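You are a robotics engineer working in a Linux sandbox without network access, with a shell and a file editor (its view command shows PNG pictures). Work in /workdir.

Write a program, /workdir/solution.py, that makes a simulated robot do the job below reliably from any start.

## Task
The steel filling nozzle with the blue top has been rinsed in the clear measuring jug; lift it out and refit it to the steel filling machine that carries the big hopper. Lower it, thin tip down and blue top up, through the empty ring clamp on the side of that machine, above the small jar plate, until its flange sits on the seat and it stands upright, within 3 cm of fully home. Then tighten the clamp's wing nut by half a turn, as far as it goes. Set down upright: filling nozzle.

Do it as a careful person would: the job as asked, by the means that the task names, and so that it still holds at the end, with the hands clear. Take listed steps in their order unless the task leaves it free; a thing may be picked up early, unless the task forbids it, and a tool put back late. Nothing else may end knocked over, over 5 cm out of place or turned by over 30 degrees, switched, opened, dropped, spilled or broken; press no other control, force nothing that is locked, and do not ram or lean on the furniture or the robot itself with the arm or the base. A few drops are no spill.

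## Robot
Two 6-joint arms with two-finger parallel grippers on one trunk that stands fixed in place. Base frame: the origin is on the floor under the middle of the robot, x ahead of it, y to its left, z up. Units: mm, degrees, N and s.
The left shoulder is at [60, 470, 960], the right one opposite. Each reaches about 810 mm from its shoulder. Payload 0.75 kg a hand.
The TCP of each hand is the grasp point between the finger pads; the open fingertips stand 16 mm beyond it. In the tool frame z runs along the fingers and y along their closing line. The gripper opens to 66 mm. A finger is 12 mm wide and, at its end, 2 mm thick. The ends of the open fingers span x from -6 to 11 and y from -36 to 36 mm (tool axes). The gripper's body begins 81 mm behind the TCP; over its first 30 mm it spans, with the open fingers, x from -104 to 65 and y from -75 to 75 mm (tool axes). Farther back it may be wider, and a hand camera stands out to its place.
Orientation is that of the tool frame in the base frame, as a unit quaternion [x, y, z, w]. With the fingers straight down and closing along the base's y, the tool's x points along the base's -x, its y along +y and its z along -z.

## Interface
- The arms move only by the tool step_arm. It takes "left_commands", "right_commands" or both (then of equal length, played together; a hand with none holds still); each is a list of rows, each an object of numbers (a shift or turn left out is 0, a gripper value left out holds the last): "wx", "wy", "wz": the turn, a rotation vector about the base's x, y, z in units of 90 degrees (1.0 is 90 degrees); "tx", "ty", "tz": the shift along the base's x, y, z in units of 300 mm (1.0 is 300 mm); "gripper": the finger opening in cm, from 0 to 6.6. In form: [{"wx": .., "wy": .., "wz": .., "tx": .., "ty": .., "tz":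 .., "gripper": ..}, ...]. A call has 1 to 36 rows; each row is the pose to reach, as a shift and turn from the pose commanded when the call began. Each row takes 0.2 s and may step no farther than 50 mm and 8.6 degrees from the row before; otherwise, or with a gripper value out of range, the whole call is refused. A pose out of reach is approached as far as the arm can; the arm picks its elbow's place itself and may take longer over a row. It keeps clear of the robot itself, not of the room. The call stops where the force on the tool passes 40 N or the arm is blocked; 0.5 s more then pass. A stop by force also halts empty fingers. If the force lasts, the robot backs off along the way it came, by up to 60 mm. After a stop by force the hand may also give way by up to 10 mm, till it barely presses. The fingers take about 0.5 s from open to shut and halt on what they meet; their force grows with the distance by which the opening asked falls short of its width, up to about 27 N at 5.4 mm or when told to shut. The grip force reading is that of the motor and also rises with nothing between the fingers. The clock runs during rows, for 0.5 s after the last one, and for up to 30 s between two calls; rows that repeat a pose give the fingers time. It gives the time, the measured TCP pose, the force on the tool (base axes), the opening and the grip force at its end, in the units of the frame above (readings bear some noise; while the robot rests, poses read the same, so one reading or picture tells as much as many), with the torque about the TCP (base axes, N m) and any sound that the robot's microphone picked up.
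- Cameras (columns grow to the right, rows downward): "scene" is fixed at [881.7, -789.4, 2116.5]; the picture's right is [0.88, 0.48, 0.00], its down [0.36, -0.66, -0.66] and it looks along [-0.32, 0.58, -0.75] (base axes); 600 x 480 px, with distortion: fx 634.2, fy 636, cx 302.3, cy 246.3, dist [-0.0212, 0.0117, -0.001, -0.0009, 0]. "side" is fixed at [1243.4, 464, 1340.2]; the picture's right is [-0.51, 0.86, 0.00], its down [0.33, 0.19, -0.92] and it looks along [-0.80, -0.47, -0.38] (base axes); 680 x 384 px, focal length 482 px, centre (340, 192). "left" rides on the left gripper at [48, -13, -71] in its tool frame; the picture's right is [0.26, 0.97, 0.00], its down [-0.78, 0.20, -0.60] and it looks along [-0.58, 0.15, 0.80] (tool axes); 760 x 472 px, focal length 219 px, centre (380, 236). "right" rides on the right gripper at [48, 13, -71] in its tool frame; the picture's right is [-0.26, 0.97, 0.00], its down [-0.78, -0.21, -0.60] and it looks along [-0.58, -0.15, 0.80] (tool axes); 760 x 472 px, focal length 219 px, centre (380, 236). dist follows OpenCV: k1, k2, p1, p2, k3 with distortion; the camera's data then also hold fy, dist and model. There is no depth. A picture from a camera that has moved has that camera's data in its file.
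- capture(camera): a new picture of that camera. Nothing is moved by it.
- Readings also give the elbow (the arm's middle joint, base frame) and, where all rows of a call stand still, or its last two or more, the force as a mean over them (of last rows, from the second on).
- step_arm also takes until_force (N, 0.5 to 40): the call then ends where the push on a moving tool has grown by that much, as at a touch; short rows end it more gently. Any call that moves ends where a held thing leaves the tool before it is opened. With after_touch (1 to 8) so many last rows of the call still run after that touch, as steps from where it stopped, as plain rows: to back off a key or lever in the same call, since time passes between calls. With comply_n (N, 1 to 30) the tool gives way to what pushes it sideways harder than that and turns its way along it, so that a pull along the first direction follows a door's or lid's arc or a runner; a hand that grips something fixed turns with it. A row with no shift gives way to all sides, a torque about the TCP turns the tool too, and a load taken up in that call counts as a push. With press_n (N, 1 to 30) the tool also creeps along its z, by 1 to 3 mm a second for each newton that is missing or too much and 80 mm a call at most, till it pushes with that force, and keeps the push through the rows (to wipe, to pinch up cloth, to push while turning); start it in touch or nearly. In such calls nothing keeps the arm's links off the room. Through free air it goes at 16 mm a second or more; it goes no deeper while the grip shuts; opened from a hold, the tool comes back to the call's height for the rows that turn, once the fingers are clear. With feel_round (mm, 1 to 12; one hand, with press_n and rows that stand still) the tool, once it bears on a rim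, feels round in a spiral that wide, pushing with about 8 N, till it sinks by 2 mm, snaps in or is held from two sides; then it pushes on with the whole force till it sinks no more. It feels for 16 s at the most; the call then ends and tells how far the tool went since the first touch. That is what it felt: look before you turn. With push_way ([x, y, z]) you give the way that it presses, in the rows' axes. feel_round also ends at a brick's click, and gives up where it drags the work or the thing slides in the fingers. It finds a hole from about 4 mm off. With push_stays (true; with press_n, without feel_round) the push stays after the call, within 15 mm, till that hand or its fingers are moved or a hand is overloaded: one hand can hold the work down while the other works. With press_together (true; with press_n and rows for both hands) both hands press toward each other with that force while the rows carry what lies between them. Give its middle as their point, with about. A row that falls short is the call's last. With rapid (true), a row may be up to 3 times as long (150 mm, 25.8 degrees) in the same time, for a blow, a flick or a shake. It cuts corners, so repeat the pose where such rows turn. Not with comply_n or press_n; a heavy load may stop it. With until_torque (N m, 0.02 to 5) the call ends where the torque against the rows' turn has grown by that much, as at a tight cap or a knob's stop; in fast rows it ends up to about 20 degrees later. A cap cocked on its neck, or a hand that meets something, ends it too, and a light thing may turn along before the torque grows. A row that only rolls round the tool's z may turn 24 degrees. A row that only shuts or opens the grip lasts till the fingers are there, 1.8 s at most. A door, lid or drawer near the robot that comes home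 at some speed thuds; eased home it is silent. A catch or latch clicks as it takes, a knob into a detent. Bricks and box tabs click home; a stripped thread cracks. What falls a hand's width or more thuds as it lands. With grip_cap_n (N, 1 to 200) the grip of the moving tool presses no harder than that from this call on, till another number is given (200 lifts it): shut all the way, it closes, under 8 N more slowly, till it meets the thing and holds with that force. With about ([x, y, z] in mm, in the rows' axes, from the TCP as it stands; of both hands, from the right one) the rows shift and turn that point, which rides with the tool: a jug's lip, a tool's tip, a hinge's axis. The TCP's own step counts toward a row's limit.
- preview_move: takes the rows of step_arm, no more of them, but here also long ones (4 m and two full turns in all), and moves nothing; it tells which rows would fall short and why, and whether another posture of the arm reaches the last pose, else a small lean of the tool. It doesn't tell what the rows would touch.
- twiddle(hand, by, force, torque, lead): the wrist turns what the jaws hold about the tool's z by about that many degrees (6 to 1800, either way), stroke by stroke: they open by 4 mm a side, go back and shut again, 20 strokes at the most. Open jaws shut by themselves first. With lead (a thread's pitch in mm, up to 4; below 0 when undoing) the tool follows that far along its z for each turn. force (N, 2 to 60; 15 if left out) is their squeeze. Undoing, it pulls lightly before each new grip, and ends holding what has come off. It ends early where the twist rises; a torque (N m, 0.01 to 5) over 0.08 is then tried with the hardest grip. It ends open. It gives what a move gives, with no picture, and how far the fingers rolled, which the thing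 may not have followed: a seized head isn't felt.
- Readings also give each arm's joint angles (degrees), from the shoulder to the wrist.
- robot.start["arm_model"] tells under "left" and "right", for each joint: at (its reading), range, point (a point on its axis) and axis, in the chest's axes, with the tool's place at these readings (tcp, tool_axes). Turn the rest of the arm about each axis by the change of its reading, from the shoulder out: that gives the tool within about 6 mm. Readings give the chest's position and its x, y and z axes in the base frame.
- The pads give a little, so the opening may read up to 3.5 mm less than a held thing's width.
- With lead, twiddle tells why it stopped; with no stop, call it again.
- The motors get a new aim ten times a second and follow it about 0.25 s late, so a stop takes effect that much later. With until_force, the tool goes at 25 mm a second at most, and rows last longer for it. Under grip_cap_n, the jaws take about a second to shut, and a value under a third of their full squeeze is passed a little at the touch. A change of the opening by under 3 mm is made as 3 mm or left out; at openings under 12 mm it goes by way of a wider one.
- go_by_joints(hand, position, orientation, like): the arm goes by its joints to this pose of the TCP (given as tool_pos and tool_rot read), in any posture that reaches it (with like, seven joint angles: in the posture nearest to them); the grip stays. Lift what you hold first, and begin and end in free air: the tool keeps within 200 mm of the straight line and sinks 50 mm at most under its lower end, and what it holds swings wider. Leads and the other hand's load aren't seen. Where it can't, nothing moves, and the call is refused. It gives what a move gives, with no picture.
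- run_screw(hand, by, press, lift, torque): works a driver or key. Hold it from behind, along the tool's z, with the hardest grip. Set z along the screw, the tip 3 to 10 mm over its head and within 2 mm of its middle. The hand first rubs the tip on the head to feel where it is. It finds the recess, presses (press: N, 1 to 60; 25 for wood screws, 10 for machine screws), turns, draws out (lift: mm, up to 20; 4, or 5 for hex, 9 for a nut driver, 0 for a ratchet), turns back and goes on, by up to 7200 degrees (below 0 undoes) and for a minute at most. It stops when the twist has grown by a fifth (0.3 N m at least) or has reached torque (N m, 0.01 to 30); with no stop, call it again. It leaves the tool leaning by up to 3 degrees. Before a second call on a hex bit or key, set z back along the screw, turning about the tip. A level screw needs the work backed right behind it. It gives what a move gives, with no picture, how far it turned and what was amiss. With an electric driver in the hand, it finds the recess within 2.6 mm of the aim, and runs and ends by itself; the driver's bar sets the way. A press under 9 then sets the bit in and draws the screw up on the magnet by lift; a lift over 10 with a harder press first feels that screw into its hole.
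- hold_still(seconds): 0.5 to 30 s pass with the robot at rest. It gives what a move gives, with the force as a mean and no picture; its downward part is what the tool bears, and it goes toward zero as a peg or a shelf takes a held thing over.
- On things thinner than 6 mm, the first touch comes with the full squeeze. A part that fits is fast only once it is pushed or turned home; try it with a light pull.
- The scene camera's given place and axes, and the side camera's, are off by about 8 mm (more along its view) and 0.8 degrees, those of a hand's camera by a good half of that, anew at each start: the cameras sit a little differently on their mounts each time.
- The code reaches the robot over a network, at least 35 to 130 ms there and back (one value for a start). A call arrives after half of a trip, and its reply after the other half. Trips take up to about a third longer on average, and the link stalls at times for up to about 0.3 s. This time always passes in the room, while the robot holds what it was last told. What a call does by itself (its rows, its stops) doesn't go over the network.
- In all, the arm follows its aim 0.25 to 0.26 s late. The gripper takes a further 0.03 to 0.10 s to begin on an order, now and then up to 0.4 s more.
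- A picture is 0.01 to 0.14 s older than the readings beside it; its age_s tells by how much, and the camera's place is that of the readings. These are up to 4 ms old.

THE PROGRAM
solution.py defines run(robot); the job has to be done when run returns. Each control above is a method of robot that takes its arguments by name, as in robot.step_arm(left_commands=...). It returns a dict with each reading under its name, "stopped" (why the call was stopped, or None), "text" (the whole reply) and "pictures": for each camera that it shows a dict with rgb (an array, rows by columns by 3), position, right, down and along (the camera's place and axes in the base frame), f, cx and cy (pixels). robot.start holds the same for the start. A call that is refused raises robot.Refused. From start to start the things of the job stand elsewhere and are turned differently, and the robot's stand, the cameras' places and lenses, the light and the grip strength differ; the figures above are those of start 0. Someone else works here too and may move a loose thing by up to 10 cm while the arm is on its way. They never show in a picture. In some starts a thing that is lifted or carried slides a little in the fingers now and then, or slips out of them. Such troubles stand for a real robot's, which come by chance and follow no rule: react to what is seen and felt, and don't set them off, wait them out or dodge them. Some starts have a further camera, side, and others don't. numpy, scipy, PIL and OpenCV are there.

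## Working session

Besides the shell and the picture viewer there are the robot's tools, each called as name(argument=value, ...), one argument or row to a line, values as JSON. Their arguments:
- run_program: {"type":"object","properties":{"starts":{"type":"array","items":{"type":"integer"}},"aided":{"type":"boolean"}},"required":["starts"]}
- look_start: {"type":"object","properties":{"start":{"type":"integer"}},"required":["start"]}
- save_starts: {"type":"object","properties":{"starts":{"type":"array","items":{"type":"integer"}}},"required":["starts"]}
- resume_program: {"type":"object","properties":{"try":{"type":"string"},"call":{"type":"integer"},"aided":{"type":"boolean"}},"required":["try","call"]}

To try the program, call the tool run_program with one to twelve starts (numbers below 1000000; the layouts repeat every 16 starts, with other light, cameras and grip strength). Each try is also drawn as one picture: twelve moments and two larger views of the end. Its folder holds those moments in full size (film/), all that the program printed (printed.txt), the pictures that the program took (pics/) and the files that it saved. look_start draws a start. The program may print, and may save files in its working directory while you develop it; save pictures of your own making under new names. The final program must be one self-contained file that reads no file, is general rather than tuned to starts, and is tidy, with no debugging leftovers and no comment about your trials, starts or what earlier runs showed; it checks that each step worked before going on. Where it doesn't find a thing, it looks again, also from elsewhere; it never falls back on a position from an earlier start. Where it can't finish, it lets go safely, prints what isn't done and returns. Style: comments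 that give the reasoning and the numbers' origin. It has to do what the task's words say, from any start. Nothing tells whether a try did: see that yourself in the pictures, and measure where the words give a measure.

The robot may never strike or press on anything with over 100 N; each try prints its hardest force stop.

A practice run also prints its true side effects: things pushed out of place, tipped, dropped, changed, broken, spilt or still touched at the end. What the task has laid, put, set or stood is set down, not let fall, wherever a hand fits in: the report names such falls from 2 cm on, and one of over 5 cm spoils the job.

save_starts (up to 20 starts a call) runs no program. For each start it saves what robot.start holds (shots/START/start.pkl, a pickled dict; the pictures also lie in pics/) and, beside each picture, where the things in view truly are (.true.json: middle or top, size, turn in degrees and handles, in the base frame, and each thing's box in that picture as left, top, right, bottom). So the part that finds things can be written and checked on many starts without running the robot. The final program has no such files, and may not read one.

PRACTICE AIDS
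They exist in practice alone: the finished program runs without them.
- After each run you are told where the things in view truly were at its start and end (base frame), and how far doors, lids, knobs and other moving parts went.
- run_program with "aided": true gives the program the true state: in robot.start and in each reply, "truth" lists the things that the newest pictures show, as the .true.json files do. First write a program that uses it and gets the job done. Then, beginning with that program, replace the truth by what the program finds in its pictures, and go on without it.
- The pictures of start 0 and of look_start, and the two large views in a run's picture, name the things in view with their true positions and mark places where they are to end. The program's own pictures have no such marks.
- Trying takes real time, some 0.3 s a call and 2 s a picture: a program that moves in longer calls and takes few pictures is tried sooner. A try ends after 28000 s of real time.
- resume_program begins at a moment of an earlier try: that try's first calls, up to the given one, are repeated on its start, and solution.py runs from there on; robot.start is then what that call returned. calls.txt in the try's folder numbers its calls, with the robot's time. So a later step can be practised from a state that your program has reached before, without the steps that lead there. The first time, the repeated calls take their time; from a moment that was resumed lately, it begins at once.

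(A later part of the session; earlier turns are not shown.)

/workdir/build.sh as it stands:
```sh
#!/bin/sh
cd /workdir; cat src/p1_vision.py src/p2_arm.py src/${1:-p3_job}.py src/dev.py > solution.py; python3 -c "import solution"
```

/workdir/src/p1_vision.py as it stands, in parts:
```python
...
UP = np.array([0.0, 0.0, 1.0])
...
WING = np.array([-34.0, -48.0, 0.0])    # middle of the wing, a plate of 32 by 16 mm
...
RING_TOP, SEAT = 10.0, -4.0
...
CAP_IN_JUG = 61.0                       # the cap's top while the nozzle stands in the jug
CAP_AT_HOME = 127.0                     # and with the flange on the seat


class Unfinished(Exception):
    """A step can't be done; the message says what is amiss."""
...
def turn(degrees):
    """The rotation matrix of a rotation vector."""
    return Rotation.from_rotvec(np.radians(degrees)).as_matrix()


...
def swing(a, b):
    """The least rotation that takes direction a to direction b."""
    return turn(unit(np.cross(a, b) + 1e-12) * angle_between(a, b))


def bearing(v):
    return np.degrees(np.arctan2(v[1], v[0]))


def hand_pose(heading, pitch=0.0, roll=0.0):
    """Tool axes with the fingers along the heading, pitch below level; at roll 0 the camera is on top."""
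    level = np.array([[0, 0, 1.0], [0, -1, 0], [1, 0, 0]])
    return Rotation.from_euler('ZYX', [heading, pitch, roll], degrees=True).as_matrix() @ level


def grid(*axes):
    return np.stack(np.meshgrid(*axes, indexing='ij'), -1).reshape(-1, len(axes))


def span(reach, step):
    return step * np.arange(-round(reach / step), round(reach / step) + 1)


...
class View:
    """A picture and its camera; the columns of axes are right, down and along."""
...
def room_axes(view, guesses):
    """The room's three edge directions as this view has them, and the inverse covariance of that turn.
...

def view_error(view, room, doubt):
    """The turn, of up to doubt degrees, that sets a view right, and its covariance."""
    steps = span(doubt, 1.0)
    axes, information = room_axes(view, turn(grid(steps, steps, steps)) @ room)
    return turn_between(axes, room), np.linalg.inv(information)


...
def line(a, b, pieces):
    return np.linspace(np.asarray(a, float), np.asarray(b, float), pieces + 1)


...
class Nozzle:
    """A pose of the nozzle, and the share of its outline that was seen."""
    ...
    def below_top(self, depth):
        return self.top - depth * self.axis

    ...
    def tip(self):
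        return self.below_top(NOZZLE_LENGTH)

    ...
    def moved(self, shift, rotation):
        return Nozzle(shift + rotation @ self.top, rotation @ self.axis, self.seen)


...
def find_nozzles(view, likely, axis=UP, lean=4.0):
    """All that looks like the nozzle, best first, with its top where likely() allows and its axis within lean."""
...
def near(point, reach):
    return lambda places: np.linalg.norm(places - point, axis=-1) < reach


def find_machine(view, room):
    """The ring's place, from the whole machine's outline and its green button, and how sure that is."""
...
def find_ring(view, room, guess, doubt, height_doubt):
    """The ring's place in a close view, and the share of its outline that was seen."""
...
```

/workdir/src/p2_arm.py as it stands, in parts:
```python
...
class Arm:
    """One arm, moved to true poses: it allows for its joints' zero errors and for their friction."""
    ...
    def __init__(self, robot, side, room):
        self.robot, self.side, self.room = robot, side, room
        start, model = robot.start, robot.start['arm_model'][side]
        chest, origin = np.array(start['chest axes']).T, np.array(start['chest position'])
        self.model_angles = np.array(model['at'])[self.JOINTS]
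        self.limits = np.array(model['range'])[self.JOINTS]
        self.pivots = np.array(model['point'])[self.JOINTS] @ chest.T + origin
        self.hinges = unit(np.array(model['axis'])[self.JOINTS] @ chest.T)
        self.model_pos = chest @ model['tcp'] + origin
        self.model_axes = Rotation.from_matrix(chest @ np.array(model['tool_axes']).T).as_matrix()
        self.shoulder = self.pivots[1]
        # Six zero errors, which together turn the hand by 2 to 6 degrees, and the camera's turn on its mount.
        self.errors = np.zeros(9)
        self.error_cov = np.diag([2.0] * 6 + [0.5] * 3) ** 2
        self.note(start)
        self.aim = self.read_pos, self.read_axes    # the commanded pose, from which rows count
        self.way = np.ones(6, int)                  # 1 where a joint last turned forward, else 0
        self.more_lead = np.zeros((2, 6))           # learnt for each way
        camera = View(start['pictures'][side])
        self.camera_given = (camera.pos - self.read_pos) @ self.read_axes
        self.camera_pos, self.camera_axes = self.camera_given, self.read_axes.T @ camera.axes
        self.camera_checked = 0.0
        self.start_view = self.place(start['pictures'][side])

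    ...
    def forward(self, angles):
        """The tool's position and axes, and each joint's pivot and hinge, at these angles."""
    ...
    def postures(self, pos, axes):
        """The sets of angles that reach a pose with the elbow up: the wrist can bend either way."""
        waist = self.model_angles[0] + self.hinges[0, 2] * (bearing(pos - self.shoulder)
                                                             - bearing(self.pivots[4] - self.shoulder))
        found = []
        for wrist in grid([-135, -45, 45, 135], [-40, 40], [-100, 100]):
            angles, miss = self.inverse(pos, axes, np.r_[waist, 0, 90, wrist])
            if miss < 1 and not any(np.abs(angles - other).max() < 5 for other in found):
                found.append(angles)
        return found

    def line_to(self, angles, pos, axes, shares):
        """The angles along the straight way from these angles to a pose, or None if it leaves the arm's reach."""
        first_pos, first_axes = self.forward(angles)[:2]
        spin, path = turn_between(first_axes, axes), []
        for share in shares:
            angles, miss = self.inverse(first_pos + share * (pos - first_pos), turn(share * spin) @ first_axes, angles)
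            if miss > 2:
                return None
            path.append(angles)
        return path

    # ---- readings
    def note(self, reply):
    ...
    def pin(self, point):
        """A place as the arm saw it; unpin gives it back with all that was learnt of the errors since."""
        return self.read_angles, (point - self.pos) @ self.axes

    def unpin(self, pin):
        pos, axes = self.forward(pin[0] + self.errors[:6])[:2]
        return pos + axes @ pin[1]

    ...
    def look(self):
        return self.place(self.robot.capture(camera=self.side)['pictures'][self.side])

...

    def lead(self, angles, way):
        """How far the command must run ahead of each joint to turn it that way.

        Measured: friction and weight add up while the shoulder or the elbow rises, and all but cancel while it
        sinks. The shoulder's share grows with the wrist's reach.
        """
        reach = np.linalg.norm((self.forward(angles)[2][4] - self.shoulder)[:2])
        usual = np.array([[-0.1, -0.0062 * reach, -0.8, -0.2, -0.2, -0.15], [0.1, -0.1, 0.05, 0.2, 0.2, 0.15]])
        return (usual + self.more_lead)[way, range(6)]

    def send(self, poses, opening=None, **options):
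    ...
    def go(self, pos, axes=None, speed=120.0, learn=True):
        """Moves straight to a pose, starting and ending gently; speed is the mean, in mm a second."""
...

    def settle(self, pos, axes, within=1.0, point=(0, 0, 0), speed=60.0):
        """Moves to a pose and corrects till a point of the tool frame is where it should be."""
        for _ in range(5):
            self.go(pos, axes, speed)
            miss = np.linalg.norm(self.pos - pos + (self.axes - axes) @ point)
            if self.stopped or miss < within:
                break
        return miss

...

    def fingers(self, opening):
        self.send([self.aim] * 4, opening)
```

View /workdir/v/a.png

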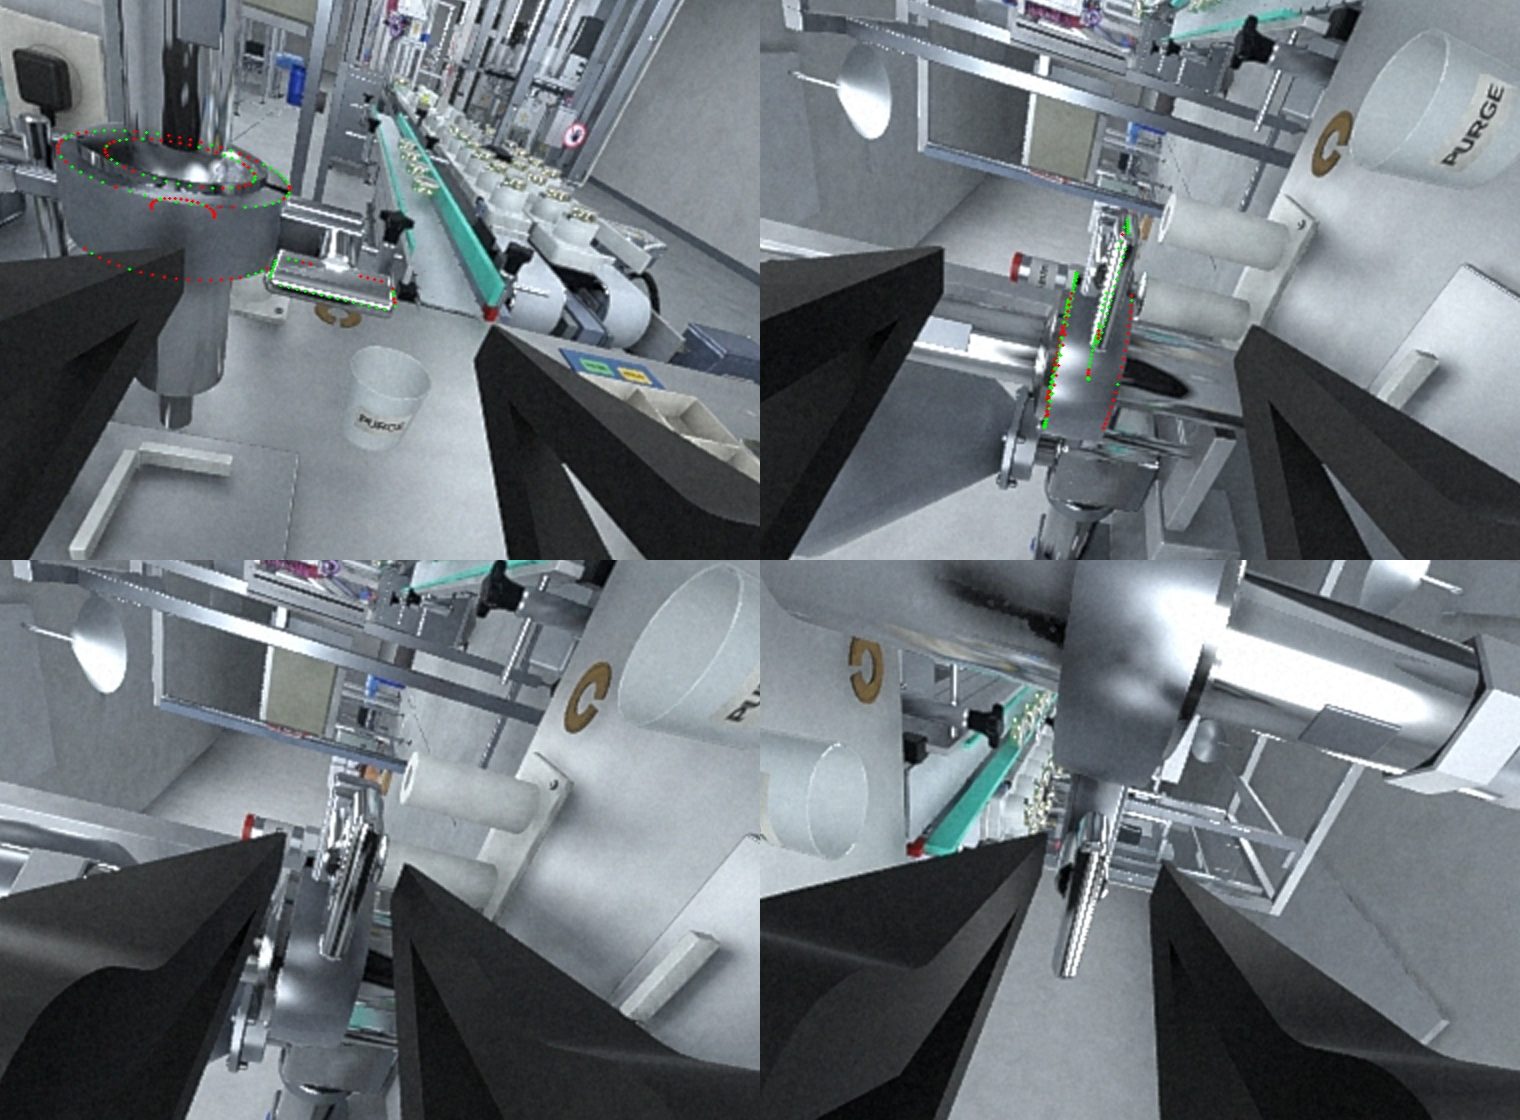

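```bash
cd /workdir; python3 - <<'E'
s=open('src/p1_vision.py').read()
s=s.replace('''CAP_AT_HOME = 127.0                     # and with the flange on the seat
''','''CAP_AT_HOME = 124.0                     # and with the flange on the seat
CAP_ON_RING = 134.0                     # and with the flange on the ring's top
''')
s=s.replace('''def view_error(view, room, doubt):''','''def find_room(view):
    """The room's axes, x being the one nearest to the robot's. The bench and the machine stand square in it."""
    heading = bearing(room_axes(view, turn(grid(span(2, 1.0), span(2, 1.0), span(45, 1.0))))[0][:, 0])
    return turn(UP * heading * (abs(heading) > 3))      # a smaller turn is within the camera's own error


def view_error(view, room, doubt):''')
open('src/p1_vision.py','w').write(s)

s=open('src/p2_arm.py').read()
s=s.replace('''        self.shoulder = self.pivots[1]
''','''        self.shoulder = self.pivots[1]
        self.reach = np.linalg.norm(np.diff(self.pivots[[1, 2, 4]], axis=0), axis=1).sum()     # of the wrist
        self.hand_length = np.linalg.norm(self.model_pos - self.pivots[4])
''')
s=s.replace('''        self.more_lead = np.zeros((2, 6))           # learnt for each way
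''','''        self.bear(False)
''')
s=s.replace('''        """The sets of angles that reach a pose with the elbow up: the wrist can bend either way."""''',
'''        """The sets of angles that reach a pose with the elbow up, those with the wrist bent upward first."""''')
s=s.replace('''                found.append(angles)
        return found
''','''                found.append(angles)
        return sorted(found, key=lambda angles: angles[4])

    def ease(self, pos, axes, bend):
        """How comfortably the arm holds its hand level at a pose: 1 is ample, and below 0 it can't.

        With the camera on top, the hand can't lie in the arm's own plane: its roll joint ends there. So the
        wrist stays bent to one side, to the left with bend 1 and to the right with -1.
        """
        wrist = pos - self.hand_length * axes[:, 2] - self.shoulder
        bent = bend * ((bearing(axes[:, 2]) - bearing(wrist) + 180) % 360 - 180)
        return min(1, (self.reach - np.linalg.norm(wrist)) / 40, (np.linalg.norm(wrist[:2]) - 130) / 130,
                   (bent - 6) / 14, (100 - bent) / 20)
''')
s=s.replace('''    def lead(self, angles, way):''','''    def bear(self, loaded):
        """Takes note of a load that is taken up or put down; what was learnt of the friction no longer holds."""
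        self.loaded, self.more_lead = loaded, np.zeros((2, 6))

    def lead(self, angles, way):''')
s=s.replace('''        sinks. The shoulder's share grows with the wrist's reach.
''','''        sinks. The shoulder's share grows with the wrist's reach. The nozzle's weight bends both a little more.
''')
s=s.replace('''        return (usual + self.more_lead)[way, range(6)]
''','''        return (usual + self.more_lead)[way, range(6)] + self.loaded * np.array([0, -0.6, -0.4, 0, 0, 0])
''')
a=s.index('    def settle('); b=s.index('    def fingers(')
s=s[:a]+'''    def settle(self, pos, axes, within, point=(0, 0, 0), speed=60.0):
        """Moves to a pose and corrects till a point of the tool frame is within so many mm along x, y and z."""
        for _ in range(5):
            self.go(pos, axes, speed)
            if self.stopped or np.linalg.norm((self.pos - pos + (self.axes - axes) @ point) / within) < 1:
                break

    def swing_to(self, angles):
        """Moves by the joints, as a change of the wrist's posture needs."""
        angles = angles - self.errors[:6]
        pos, axes = self.forward(angles)[:2]
        self.way = (angles > self.read_angles).astype(int)
        self.note(self.robot.go_by_joints(hand=self.side, position=pos.tolist(), like=np.insert(angles, 2, 0).tolist(),
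                                          orientation=Rotation.from_matrix(axes).as_quat().tolist()))
        self.aim = (self.read_pos, self.read_axes) if self.stopped else (pos, axes)

    def travel(self, pos, axes):
        """Takes the empty hand to a level pose high in free air; straight, if the wrist is in its posture."""
        postures = self.postures(pos, axes)
        if not postures:
            raise Unfinished('a pose is out of the arm\\'s reach')
        path = self.line_to(self.angles, pos, axes, line(0, 1, 20))
        if self.angles[4] < 0 and path and np.abs(path[-1] - postures[0]).max() < 5:
            self.go(pos, axes)
        else:
            self.swing_to(postures[0])

'''+s[b:]
open('src/p2_arm.py','w').write(s)
E
cat > src/p3_job.py <<'E'


# ---------------------------------------------------------------- the job

GRIP_DEPTH = 42.0       # below the cap's top: the hand clears the jug's rim, and its camera still sees the cap
SEEN = 0.45             # of an outline; the right thing shows 0.55 to 0.85 of it, and look-alikes up to 0.35
OVERHEAD = 190.0        # a level hand this far over the ring clears the standing nozzle with all its parts
# The places that the TCP passes, as (back along the fingers, up), from the cap's top and from the ring.
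WAY_AT_JUG = [(120, 130), (90, -GRIP_DEPTH), (0, -GRIP_DEPTH), (0, 165)]
WAY_AT_RING = [(90, OVERHEAD), (0, 225), (0, 90), (90, 90)]


class Job:
    def __init__(self, robot):
        self.robot = robot
        self.room = find_room(View(robot.start['pictures']['scene']))
        self.arms = [Arm(robot, side, self.room) for side in ('left', 'right')]
        self.arm, self.bend = None, 1       # the arm that works, and the way its wrist is bent
        self.ring = self.ring_pin = None
        self.nozzle = None                  # as last seen
        self.held = None                    # the nozzle in the tool frame, while it is in the fingers
        self.foot = None                    # where its tip stood before it was lifted

    # ---- looking round

    def fixed_view(self, camera):
        view = View(self.robot.capture(camera=camera)['pictures'][camera])
        view.axes = turn(view_error(view, self.room, 2)[0]) @ view.axes
        return view

    def wide_views(self):
        """Views of the bench, as many as are asked for: the fixed cameras', then the hands' from high up."""
        cameras = [name for name in ('scene', 'side') if name in self.robot.start['pictures']]
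        for camera in cameras:
            yield self.fixed_view(camera)
        for arm in self.arms:
            self.stand_aside(arm)
        for camera in cameras:
            yield self.fixed_view(camera)
        for arm in self.arms:
            inward = -np.sign(arm.shoulder[1])
            for heading in (45, 10, -30):
                place = arm.shoulder + turn(UP * inward * (heading + 10)) @ [420, 0, 330]
                arm.travel(place, hand_pose(inward * (heading - 10), 10))
                yield arm.look()
            self.stand_aside(arm)

    def stand_aside(self, arm):
        """Takes a hand up and in front of its own shoulder, away from the work."""
        self.rise(arm)
        place, down = arm.shoulder + [230, 0, 320], hand_pose(0, 90, 180)
        if np.linalg.norm(arm.pos - place) > 30:
            arm.swing_to(arm.postures(place, down)[-1])

    def rise(self, arm):
        """Up to where the hand can turn over without meeting the nozzle."""
        height = arm.shoulder[2] + 290 - arm.pos[2]
        if height > 20:
            arm.go(arm.pos + height * UP)

    def nozzle_in(self, view):
        """The nozzle standing on the bench within the arms' reach, from a wide view."""
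        height = self.ring[2] + CAP_IN_JUG

        def likely(tops):
            return (np.abs(tops[..., 2] - height) < 80) & (tops[..., 0] > 100) & (tops[..., 0] < self.ring[0] + 150)

        for nozzle in find_nozzles(view, likely)[:1]:
            if nozzle.seen > SEEN:      # from afar its height tells the distance better than its size does
                ray = nozzle.top - view.pos
                return Nozzle(view.pos + ray * (height - view.pos[2]) / ray[2], UP, nozzle.seen)

    def survey(self):
        """Finds the machine and the nozzle, chooses the arm, and makes sure of the ring from close by."""
        views = []
        for view in self.wide_views():
            views.append(view)
            self.ring, sure = find_machine(view, self.room)
            if sure < SEEN:
                continue
            self.nozzle = next(filter(None, map(self.nozzle_in, views)), None)
            if self.nozzle and self.choose_arm() and self.inspect_ring():
                return
        raise Unfinished('the ring clamp and the nozzle were not both found within one arm\'s reach')

    def heading_for(self, arm, bend, point, way):
        """How good the best heading of the level hand is for a way, and that heading.

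        The hand comes as squarely from the front as the arm's comfort allows: the hopper is beside the ring.
        """
        def merit(heading):
            axes = hand_pose(heading)
            ease = min(arm.ease(point - back * axes[:, 2] + up * UP, axes, bend) for back, up in way)
            return ease - abs(heading - bearing(self.room[:, 0])) / 200

        return max((merit(heading), heading) for heading in span(90, 2.0))

    def choose_arm(self):
        def merit(choice):
            return min(self.heading_for(*choice, self.nozzle.top, WAY_AT_JUG)[0],
                       self.heading_for(*choice, self.ring, WAY_AT_RING)[0])

        self.arm, self.bend = max(((arm, bend) for arm in self.arms for bend in (1, -1)), key=merit)
        if merit((self.arm, self.bend)) < -0.5:
            return False
        idle = self.arms[self.arm is self.arms[0]]
        if min(np.linalg.norm((idle.pos - place)[:2]) for place in (self.nozzle.top, self.ring)) < 350:
            self.stand_aside(idle)
        return True

    def ring_axes(self):
        return hand_pose(self.heading_for(self.arm, self.bend, self.ring, WAY_AT_RING)[1])

    def inspect_ring(self):
        arm, axes = self.arm, self.ring_axes()
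        self.rise(arm)
        for back, aside in ((90, 0), (130, -30), (60, 20)):
            arm.travel(self.ring + OVERHEAD * UP - back * axes[:, 2] - aside * axes[:, 1], axes)
            ring, seen = find_ring(arm.look(), self.room, self.ring, 45, 30)
            if seen > 0.55:
                self.ring, self.ring_pin = ring, arm.pin(ring)
                return True
        return False

    # ---- taking the nozzle

    def see_nozzle(self, reach, lean, view=None):
        """Looks for the nozzle near where it was, with the hand's camera. True if it is there."""
        view = view or self.arm.look()
        for reach, lean in ((min(reach, 60), 5), (reach, lean)):
            for nozzle in find_nozzles(view, near(self.nozzle.top, reach), self.nozzle.axis, lean)[:1]:
                if nozzle.seen > SEEN + 0.15 * (lean < 10):
                    self.nozzle = nozzle
                    return True
        return False

    def grip_pose(self):
        heading = self.heading_for(self.arm, self.bend, self.nozzle.top, WAY_AT_JUG)[1]
        return self.nozzle.below_top(GRIP_DEPTH), swing(UP, self.nozzle.axis) @ hand_pose(heading)

    def approach(self):
        """Brings the open fingers round the nozzle. It is seen anew at each step, as the jug may be moved."""
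        arm = self.arm
        for _ in range(5):
            grip, axes = self.grip_pose()
            self.rise(arm) if arm.pos[2] < self.nozzle.top[2] + 80 else None
            arm.travel(self.nozzle.top + 130 * UP - 120 * axes[:, 2], axes)
            if not self.see_nozzle(220, 35):
                continue
            grip, axes = self.grip_pose()
            for back, within in ((90, 5), (45, 2.5), (0, [1.5, 1.5, 3])):
                before = self.nozzle.top
                arm.settle(self.nozzle.below_top(GRIP_DEPTH) - back * axes[:, 2], axes, within)
                if arm.stopped or not self.see_nozzle(160, 35) or np.linalg.norm(self.nozzle.top - before) > 6 + back / 4:
                    break
            else:
                return
            arm.go(arm.pos - (90 - back) * axes[:, 2])
        raise Unfinished('the fingers could not be brought round the nozzle')

    def holding(self):
        return 18 < self.arm.opening < 32 and self.arm.grip_force > 5       # its body is 28 mm thick

    def see_held(self):
        """Measures how the nozzle lies in the fingers. Gives the view, or None if it isn't held."""
        arm = self.arm
        view = arm.look()
        self.nozzle = self.held.moved(arm.pos, arm.axes)
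        if not self.see_nozzle(120, 35, view) or not self.holding():
            return None
        self.held = self.nozzle.moved(-arm.axes.T @ arm.pos, arm.axes.T)
        return view

    def pick(self):
        """Lifts the nozzle clear of the jug, slowly and by stages: the wet steel may slide."""
        arm = self.arm
        self.approach()
        for _ in range(10):
            self.foot = self.nozzle.tip
            arm.fingers(0)
            if not self.holding():
                raise Unfinished('the nozzle was missed')
            self.held = self.nozzle.moved(-arm.axes.T @ arm.pos, arm.axes.T)
            arm.bear(True)
            start, axes = arm.pos, arm.axes
            for height in (15, 30, 50, 80, 120, 160, 205):
                arm.go(start + height * UP, axes, 25 if height < 60 else 50)
                if not self.see_held() or self.held.top[0] < GRIP_DEPTH - 10:
                    break
            else:
                return
            if self.holding():
                arm.go(arm.pos + (self.foot[2] - self.nozzle.tip[2] - 2) * UP, axes, 25, False)
            arm.fingers(34)
            arm.bear(False)
            self.held = None
            if not self.see_nozzle(160, 35) or self.nozzle.lean > 8:
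                raise Unfinished('the nozzle has fallen over')
            arm.settle(self.nozzle.below_top(GRIP_DEPTH), axes, [2, 2, 3])
            self.see_nozzle(60, 35)
        raise Unfinished('the nozzle keeps slipping')

    # ---- seating it

    def tip_at(self, place, axes):
        """The hand's pose that has the held nozzle upright, with its tip at a place."""
        axes = swing(axes @ self.held.axis, UP) @ axes
        return place - axes @ self.held.tip, axes

    def tip_height(self):
        return (self.arm.pos + self.arm.axes @ self.held.tip - self.ring)[2]

    def insert(self):
        arm = self.arm
        self.ring = arm.unpin(self.ring_pin)
        axes = self.ring_axes()
        arm.go(*self.tip_at(self.ring + 36 * UP - 60 * axes[:, 2], axes), 90)
        if not self.see_held():
            raise Unfinished('the nozzle was lost on the way')
        for _ in range(4):
            for height, within in ((34, [3, 3, 10]), (12, [1.5, 1.5, 8])):
                arm.settle(*self.tip_at(self.ring + height * UP, axes), within, self.held.tip, 40)
                view = self.see_held()
                if not view:
                    raise Unfinished('the nozzle was lost over the ring')
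                ring, seen = find_ring(view, self.room, self.ring, 12, 6)
                if seen > SEEN:
                    self.ring = ring
            arm.go(*self.tip_at(self.ring - 28 * UP, axes), 25, False)
            if self.see_held() and self.tip_height() < SEAT - 10:
                break
        else:
            raise Unfinished('the tip does not enter the seat')
        for height in (-60, -88, -104, -110):
            arm.go(*self.tip_at(self.ring + height * UP, axes), 30 if height > -90 else 15, height > -90)
            self.see_held()
            if self.nozzle.top[2] - self.ring[2] < CAP_ON_RING + 2:
                break
        arm.fingers(40)
        arm.bear(False)
        self.held = None
        arm.fingers(66)
        arm.go(arm.pos - 90 * axes[:, 2], axes)
        self.check_seated()

    def check_seated(self):
        if not self.see_nozzle(60, 35):
            raise Unfinished('the nozzle is not seen in the ring')
        place = self.nozzle.top - self.ring
        if np.linalg.norm(place[:2]) > 15 or place[2] > CAP_AT_HOME + 25 or self.nozzle.lean > 5:
            raise Unfinished('the nozzle does not stand home in the ring')

    # ---- the wing nut

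    def tighten(self):
        arm, pitch = self.arm, 10
        wing = self.ring + self.room @ WING

        def pose(back, roll):
            axes = self.room @ hand_pose(0, pitch, roll)
            return wing - back * axes[:, 2], axes

        pos = pose(90, 0)[0] + 70 * UP
        roll, angles = min(((roll, angles) for roll in (-90, 90) for angles in arm.postures(pos, pose(0, roll)[1])[:1]),
                           key=lambda choice: abs(choice[1][5] - 100))
        arm.swing_to(angles)
        arm.fingers(36)
        arm.go(*pose(60, roll))
        arm.settle(*pose(32, roll), 3)
        arm.settle(*pose(11, roll), 2)
        arm.fingers(0)
        if not 3 < arm.opening < 11:
            raise Unfinished('the wing was missed')
        for by in (60, 120, 170):
            arm.go(*pose(9, roll + by), 150, False)
        free = arm.opening
        for by in (190, 198, 206):
            arm.go(*pose(9, roll + by), 100, False)
            if arm.opening > free + 1.5:
                break
        else:
            raise Unfinished('the nut\'s stop was not felt')
        arm.fingers(40)
        arm.go(*pose(60, roll + 180))
        arm.go(pos, arm.axes)
        self.check_seated()


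def run(robot):
    job = Job(robot)
    try:
        job.survey()
        job.pick()
        job.insert()
        job.tighten()
        print('Done.')
    except (Unfinished, robot.Refused) as why:
        print('Not finished:', why)
E
./build.sh; cat > t22.py <<'E'
import pickle, json, glob, sys, time, numpy as np
src=''.join(open(f'src/{n}.py').read() for n in ('p1_vision','p2_arm','p3_job'))
exec(src)
np.set_printoptions(precision=0, suppress=True, linewidth=200)
class R:
    pass
for s in range(16):
    r=R(); r.start=pickle.load(open(f'shots/{s}/start.pkl','rb'))
    t=json.load(open(glob.glob(f'shots/{s}/pics/*scene*.true.json')[0])); t=t if isinstance(t,list) else t.get('things',t)
    t={u['name']:u for u in t}
    t0=time.time(); j=Job(r)
    j.ring=np.array(t['nozzle holder']['top'])+[0,0,105]; top=np.r_[t['wide filling nozzle']['centre'][:2],1084]
    j.nozzle=Nozzle(top,UP,1); j.stand_aside=lambda a: print('   park',a.side, a.postures(a.shoulder+[230,0,320],hand_pose(0,90,180)))
    j.choose_arm(); a=j.arm
    print(s,bearing(j.room[:,0]),a.side,j.bend,'ring',j.ring,'%.2f %d'%j.heading_for(a,j.bend,j.ring,WAY_AT_RING),'jug',top,'%.2f %d'%j.heading_for(a,j.bend,top,WAY_AT_JUG),'%.1fs'%(time.time()-t0))
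    Rr=j.ring_axes()
    for d in [(0,0)]+[(100*np.cos(k*np.pi/4),100*np.sin(k*np.pi/4)) for k in range(8)]:
        tp=top+[*d,0]; m,h=j.heading_for(a,j.bend,tp,WAY_AT_JUG); Rn=hand_pose(h)
        way=[(j.ring+up*UP-b*Rr[:,2],Rr) for b,up in WAY_AT_RING[:1]]+[(tp+up*UP-b*Rn[:,2],Rn) for b,up in WAY_AT_JUG]+[(j.ring+up*UP-b*Rr[:,2],Rr) for b,up in [(60,225)]+WAY_AT_RING[1:]]
        q=a.postures(*way[0])[0]; P=[q]; bad=None
        for i,w in enumerate(way[1:]):
            p=a.line_to(P[-1],*w,line(0,1,12))
            if p is None: bad=i+1; break
            P+=p
        P=np.array(P); marg=np.minimum(P-a.limits[:,0],a.limits[:,1]-P).min(0)
        if bad or d==(0,0) or marg.min()<6: print('      ',np.array(d),'%.2f %d'%(m,h),'FAIL at %s'%bad if bad else '', 'margins',marg,'min|q5| %.0f'%np.abs(P[:,4]).min())
E
python3 t22.py
```

```text
0 0.0 left 1 ring [ 750.  320. 1023.] 0.47 -2 jug [ 475.   53. 1084.] 1.00 0 0.7s
       [0 0] 1.00 0  margins [98. 35. 38. 40. 28. 30.] min|q5| 14
1 0.0 left 1 ring [ 700.  170. 1023.] 0.40 -16 jug [ 469.  -30. 1084.] 0.90 -20 0.6s
       [0 0] 0.90 -20  margins [101.  35.  39.  37.  46.  27.] min|q5| 13
       [ 71. -71.] -0.53 -48 FAIL at 4 margins [124.  24.  58. 103.  74.   0.] min|q5| 6
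2 0.0 left 1 ring [ 700.  370. 1023.] 0.97 6 jug [ 382.  170. 1084.] 0.92 -8 0.6s
       [0 0] 0.92 -8  margins [86. 46. 41. 73. 24. 35.] min|q5| 21
3 0.0 left 1 ring [ 650.  120. 1023.] 0.75 -18 jug [ 314.  -80. 1084.] 0.90 -20 0.6s
       [0 0] 0.90 -20  margins [79. 36. 48. 55. 29. 35.] min|q5| 18
4 0.0 right -1 ring [ 650.  -80. 1023.] 0.35 24 jug [ 375. -198. 1084.] 0.73 6 0.7s
       [0 0] 0.73 6  margins [84. 35. 37. 37. 20. 28.] min|q5| 13
       [-71. -71.] -0.20 18  margins [55. 35. 14. 37.  3. 28.] min|q5| 13
5 0.0 left 1 ring [ 650.  220. 1023.] 1.00 0 jug [ 375.  -84. 1084.] 0.87 -26 0.6s
       [0 0] 0.87 -26  margins [89. 36. 51. 76. 42. 47.] min|q5| 33
       [ 71. -71.] -0.33 -54 FAIL at 4 margins [113.  26.  63.  94.  65.   6.] min|q5| 9
6 0.0 left 1 ring [ 650.  220. 1023.] 1.00 0 jug [ 298.   20. 1084.] 0.89 -22 0.6s
       [0 0] 0.89 -22  margins [75. 45. 58. 76. 27. 42.] min|q5| 33
7 0.0 left 1 ring [ 750.  320. 1023.] 0.47 -2 jug [ 475.  -47. 1084.] 0.86 -28 0.6s
       [0 0] 0.86 -28  margins [105.  35.  38.  40.  54.  30.] min|q5| 14
       [  -0. -100.] -0.53 -54 FAIL at 4 margins [117.  24.  59. 101.  74.   1.] min|q5| 6
       [ 71. -71.] -0.92 -48 FAIL at 4 margins [123.  19.  49. 101.  77.   2.] min|q5| 5
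8 0.0 left 1 ring [ 750.  320. 1023.] 0.47 -2 jug [ 475.  -17. 1084.] 0.92 -16 0.6s
       [0 0] 0.92 -16  margins [100.  35.  38.  40.  43.  30.] min|q5| 14
       [ 71. -71.] -0.40 -46 FAIL at 4 margins [124.  25.  60. 101.  74.   3.] min|q5| 7
9 0.0 left 1 ring [ 750.  320. 1023.] 0.48 -2 jug [ 475.   19. 1084.] 0.97 -6 0.5s
       [0 0] 0.97 -6  margins [98. 35. 38. 40. 34. 31.] min|q5| 14
10 0.0 left 1 ring [ 650.  120. 1023.] 0.75 -18 jug [ 375.  -39. 1084.] 0.94 -12 0.5s
       [0 0] 0.94 -12  margins [85. 37. 48. 55. 27. 35.] min|q5| 18
11 0.0 left 1 ring [ 650.  220. 1023.] 1.00 0 jug [ 375.  118. 1084.] 0.95 -10 0.6s
       [0 0] 0.95 -10  margins [85. 45. 49. 76. 25. 39.] min|q5| 33
12 0.0 left 1 ring [ 650.  220. 1023.] 1.00 0 jug [ 414.   20. 1084.] 0.97 -6 0.5s
       [0 0] 0.97 -6  margins [90. 41. 61. 76. 26. 48.] min|q5| 33
   park right []
13 0.0 left 1 ring [ 650.  120. 1023.] 0.75 -18 jug [ 375.    4. 1084.] 0.95 -10 0.7s
       [0 0] 0.95 -10  margins [85. 40. 48. 55. 25. 35.] min|q5| 18
14 0.0 right 1 ring [ 650. -480. 1023.] 0.93 14 jug [ 375. -622. 1084.] 0.25 2 0.7s
       [0 0] 0.25 2  margins [83. 57. 22. 85. 11. 31.] min|q5| 22
       [  0. 100.] -0.16 12  margins [86. 56. 14. 82.  4. 31.] min|q5| 22
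       [-71.  71.] -1.40 14 FAIL at 1 margins [160.  77.  71. 103.  75.  65.] min|q5| 30
       [-100.    0.] -1.23 0 FAIL at 1 margins [160.  77.  71. 103.  75.  65.] min|q5| 30
15 0.0 right 1 ring [ 650. -480. 1023.] 0.93 14 jug [ 375. -622. 1084.] 0.25 2 0.5s
       [0 0] 0.25 2  margins [83. 57. 22. 85. 11. 31.] min|q5| 22
       [  0. 100.] -0.16 14  margins [87. 57. 16. 83.  3. 32.] min|q5| 22
       [-71.  71.] -1.40 14 FAIL at 1 margins [161.  77.  71. 103.  75.  65.] min|q5| 30
       [-100.    0.] -1.23 0 FAIL at 1 margins [161.  77.  71. 103.  75.  65.] min|q5| 30
       [-71. -71.] -0.03 -16  margins [60. 57. 19. 84.  6. 32.] min|q5| 22
```

```bash
cd /workdir; python3 - <<'E'
s=open('src/p3_job.py').read()
s=s.replace("WAY_AT_JUG = [(120, 130), (90, -GRIP_DEPTH), (0, -GRIP_DEPTH), (0, 165)]","WAY_AT_JUG = [(80, 130), (60, -GRIP_DEPTH), (0, -GRIP_DEPTH), (0, 10), (55, 165)]")
s=s.replace("arm.shoulder + [230, 0, 320], hand_pose","arm.shoulder + [240, 0, 200], hand_pose")
s=s.replace('''        self.rise(arm)
        place, down''','''        place, down''')
a=s.index('    def rise('); b=s.index('    def nozzle_in')
s=s[:a]+s[b:]
s=s.replace('''        self.rise(arm)
        for back''','''        for back''')
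s=s.replace('''            self.rise(arm) if arm.pos[2] < self.nozzle.top[2] + 80 else None
            arm.travel(self.nozzle.top + 130 * UP - 120 * axes[:, 2], axes)''','''            arm.travel(self.nozzle.top + 130 * UP - 80 * axes[:, 2], axes)''')
s=s.replace("((90, 5), (45, 2.5), (0, [1.5, 1.5, 3]))","((60, 3), (0, [1.5, 1.5, 3]))")
s=s.replace('''            arm.go(arm.pos - (90 - back) * axes[:, 2])
''','''            arm.go(arm.pos - (60 - back) * axes[:, 2])
            arm.go(arm.pos + (self.ring[2] + OVERHEAD - arm.pos[2]) * UP)
''')
s=s.replace("arm.go(start + height * UP, axes, 25","arm.go(start + height * UP - 0.35 * max(0, height - 50) * axes[:, 2], axes, 25")
open('src/p3_job.py','w').write(s)
s=open('t22.py').read()
s=s.replace("[230,0,320]","[240,0,200]").replace("    Rr=j.ring_axes()\n","""    Rr=j.ring_axes()
    q1=a.postures(j.ring+OVERHEAD*UP-90*Rr[:,2],Rr)[0]
    H=np.array([[0,0,16],[-104,0,-81],[-104,0,-125],[0,75,-81],[0,-75,-81],[65,0,-81]])
    print('    lowest on swing',min((a.forward(q)[0]+H@a.forward(q)[1].T)[:,2].min() for q in line(a.angles,q1,30)).round())
""")
open('t22.py','w').write(s)
E
./build.sh; python3 t22.py
```

```text
0 0.0 left 1 ring [ 750.  320. 1023.] 0.47 -2 jug [ 475.   53. 1084.] 1.00 0 0.7s
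    lowest on swing 1109.0
       [0 0] 1.00 0  margins [103.  35.  38.  40.  32.  30.] min|q5| 14
1 0.0 left 1 ring [ 700.  170. 1023.] 0.40 -16 jug [ 469.  -30. 1084.] 0.95 -10 0.6s
    lowest on swing 1109.0
       [0 0] 0.95 -10  margins [101.  31.  39.  37.  40.  27.] min|q5| 13
2 0.0 left 1 ring [ 700.  370. 1023.] 0.97 6 jug [ 382.  170. 1084.] 0.99 -2 0.6s
    lowest on swing 1109.0
       [0 0] 0.99 -2  margins [93. 46. 48. 73. 25. 37.] min|q5| 21
3 0.0 left 1 ring [ 650.  120. 1023.] 0.75 -18 jug [ 314.  -80. 1084.] 0.92 -16 0.6s
    lowest on swing 1109.0
       [0 0] 0.92 -16  margins [83. 34. 48. 55. 29. 35.] min|q5| 18
4 0.0 right -1 ring [ 650.  -80. 1023.] 0.35 24 jug [ 375. -198. 1084.] 0.97 2 0.7s
    lowest on swing 1109.0
       [0 0] 0.97 2  margins [93. 35. 38. 37. 24. 28.] min|q5| 13
5 0.0 left 1 ring [ 650.  220. 1023.] 1.00 0 jug [ 375.  -84. 1084.] 0.91 -18 0.7s
    lowest on swing 1109.0
       [0 0] 0.91 -18  margins [91. 32. 54. 76. 38. 48.] min|q5| 33
6 0.0 left 1 ring [ 650.  220. 1023.] 1.00 0 jug [ 298.   20. 1084.] 0.92 -16 0.6s
    lowest on swing 1109.0
       [0 0] 0.92 -16  margins [80. 45. 61. 76. 26. 45.] min|q5| 33
7 0.0 left 1 ring [ 750.  320. 1023.] 0.47 -2 jug [ 475.  -47. 1084.] 0.93 -14 0.6s
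    lowest on swing 1109.0
       [0 0] 0.93 -14  margins [103.  30.  38.  40.  45.  30.] min|q5| 14
8 0.0 left 1 ring [ 750.  320. 1023.] 0.47 -2 jug [ 475.  -17. 1084.] 0.96 -8 0.6s
    lowest on swing 1109.0
       [0 0] 0.96 -8  margins [102.  32.  38.  40.  39.  30.] min|q5| 14
9 0.0 left 1 ring [ 750.  320. 1023.] 0.48 -2 jug [ 475.   19. 1084.] 1.00 0 0.5s
    lowest on swing 1109.0
       [0 0] 1.00 0  margins [102.  33.  38.  40.  32.  31.] min|q5| 14
10 0.0 left 1 ring [ 650.  120. 1023.] 0.75 -18 jug [ 375.  -39. 1084.] 0.97 -6 0.5s
    lowest on swing 1109.0
       [0 0] 0.97 -6  margins [89. 33. 48. 55. 25. 35.] min|q5| 18
11 0.0 left 1 ring [ 650.  220. 1023.] 1.00 0 jug [ 375.  118. 1084.] 0.98 -4 0.5s
    lowest on swing 1109.0
       [0 0] 0.98 -4  margins [91. 45. 57. 76. 25. 42.] min|q5| 33
12 0.0 left 1 ring [ 650.  220. 1023.] 1.00 0 jug [ 414.   20. 1084.] 0.99 -2 0.5s
    lowest on swing 1109.0
       [0 0] 0.99 -2  margins [95. 39. 61. 76. 27. 48.] min|q5| 33
   park right [array([  0., -19.,  91.,  -0., 109.,  -0.])]
13 0.0 left 1 ring [ 650.  120. 1023.] 0.75 -18 jug [ 375.    4. 1084.] 0.97 -6 0.7s
    lowest on swing 1109.0
       [0 0] 0.97 -6  margins [90. 40. 48. 55. 26. 35.] min|q5| 18
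14 0.0 right 1 ring [ 650. -480. 1023.] 0.93 14 jug [ 375. -622. 1084.] 0.50 10 0.6s
    lowest on swing 1109.0
       [0 0] 0.50 10  margins [96. 57. 30. 85. 16. 34.] min|q5| 22
       [-71.  71.] -0.68 2 FAIL at 1 margins [160.  77.  71. 103.  75.  65.] min|q5| 30
       [-100.    0.] -0.57 -12 FAIL at 1 margins [160.  77.  71. 103.  75.  65.] min|q5| 30
15 0.0 right 1 ring [ 650. -480. 1023.] 0.93 14 jug [ 375. -622. 1084.] 0.51 10 0.6s
    lowest on swing 1109.0
       [0 0] 0.51 10  margins [96. 57. 30. 85. 16. 34.] min|q5| 22
       [-71.  71.] -0.67 2 FAIL at 1 margins [161.  77.  71. 103.  75.  65.] min|q5| 30
       [-100.    0.] -0.56 -14 FAIL at 1 margins [161.  77.  71. 103.  75.  65.] min|q5| 30
```

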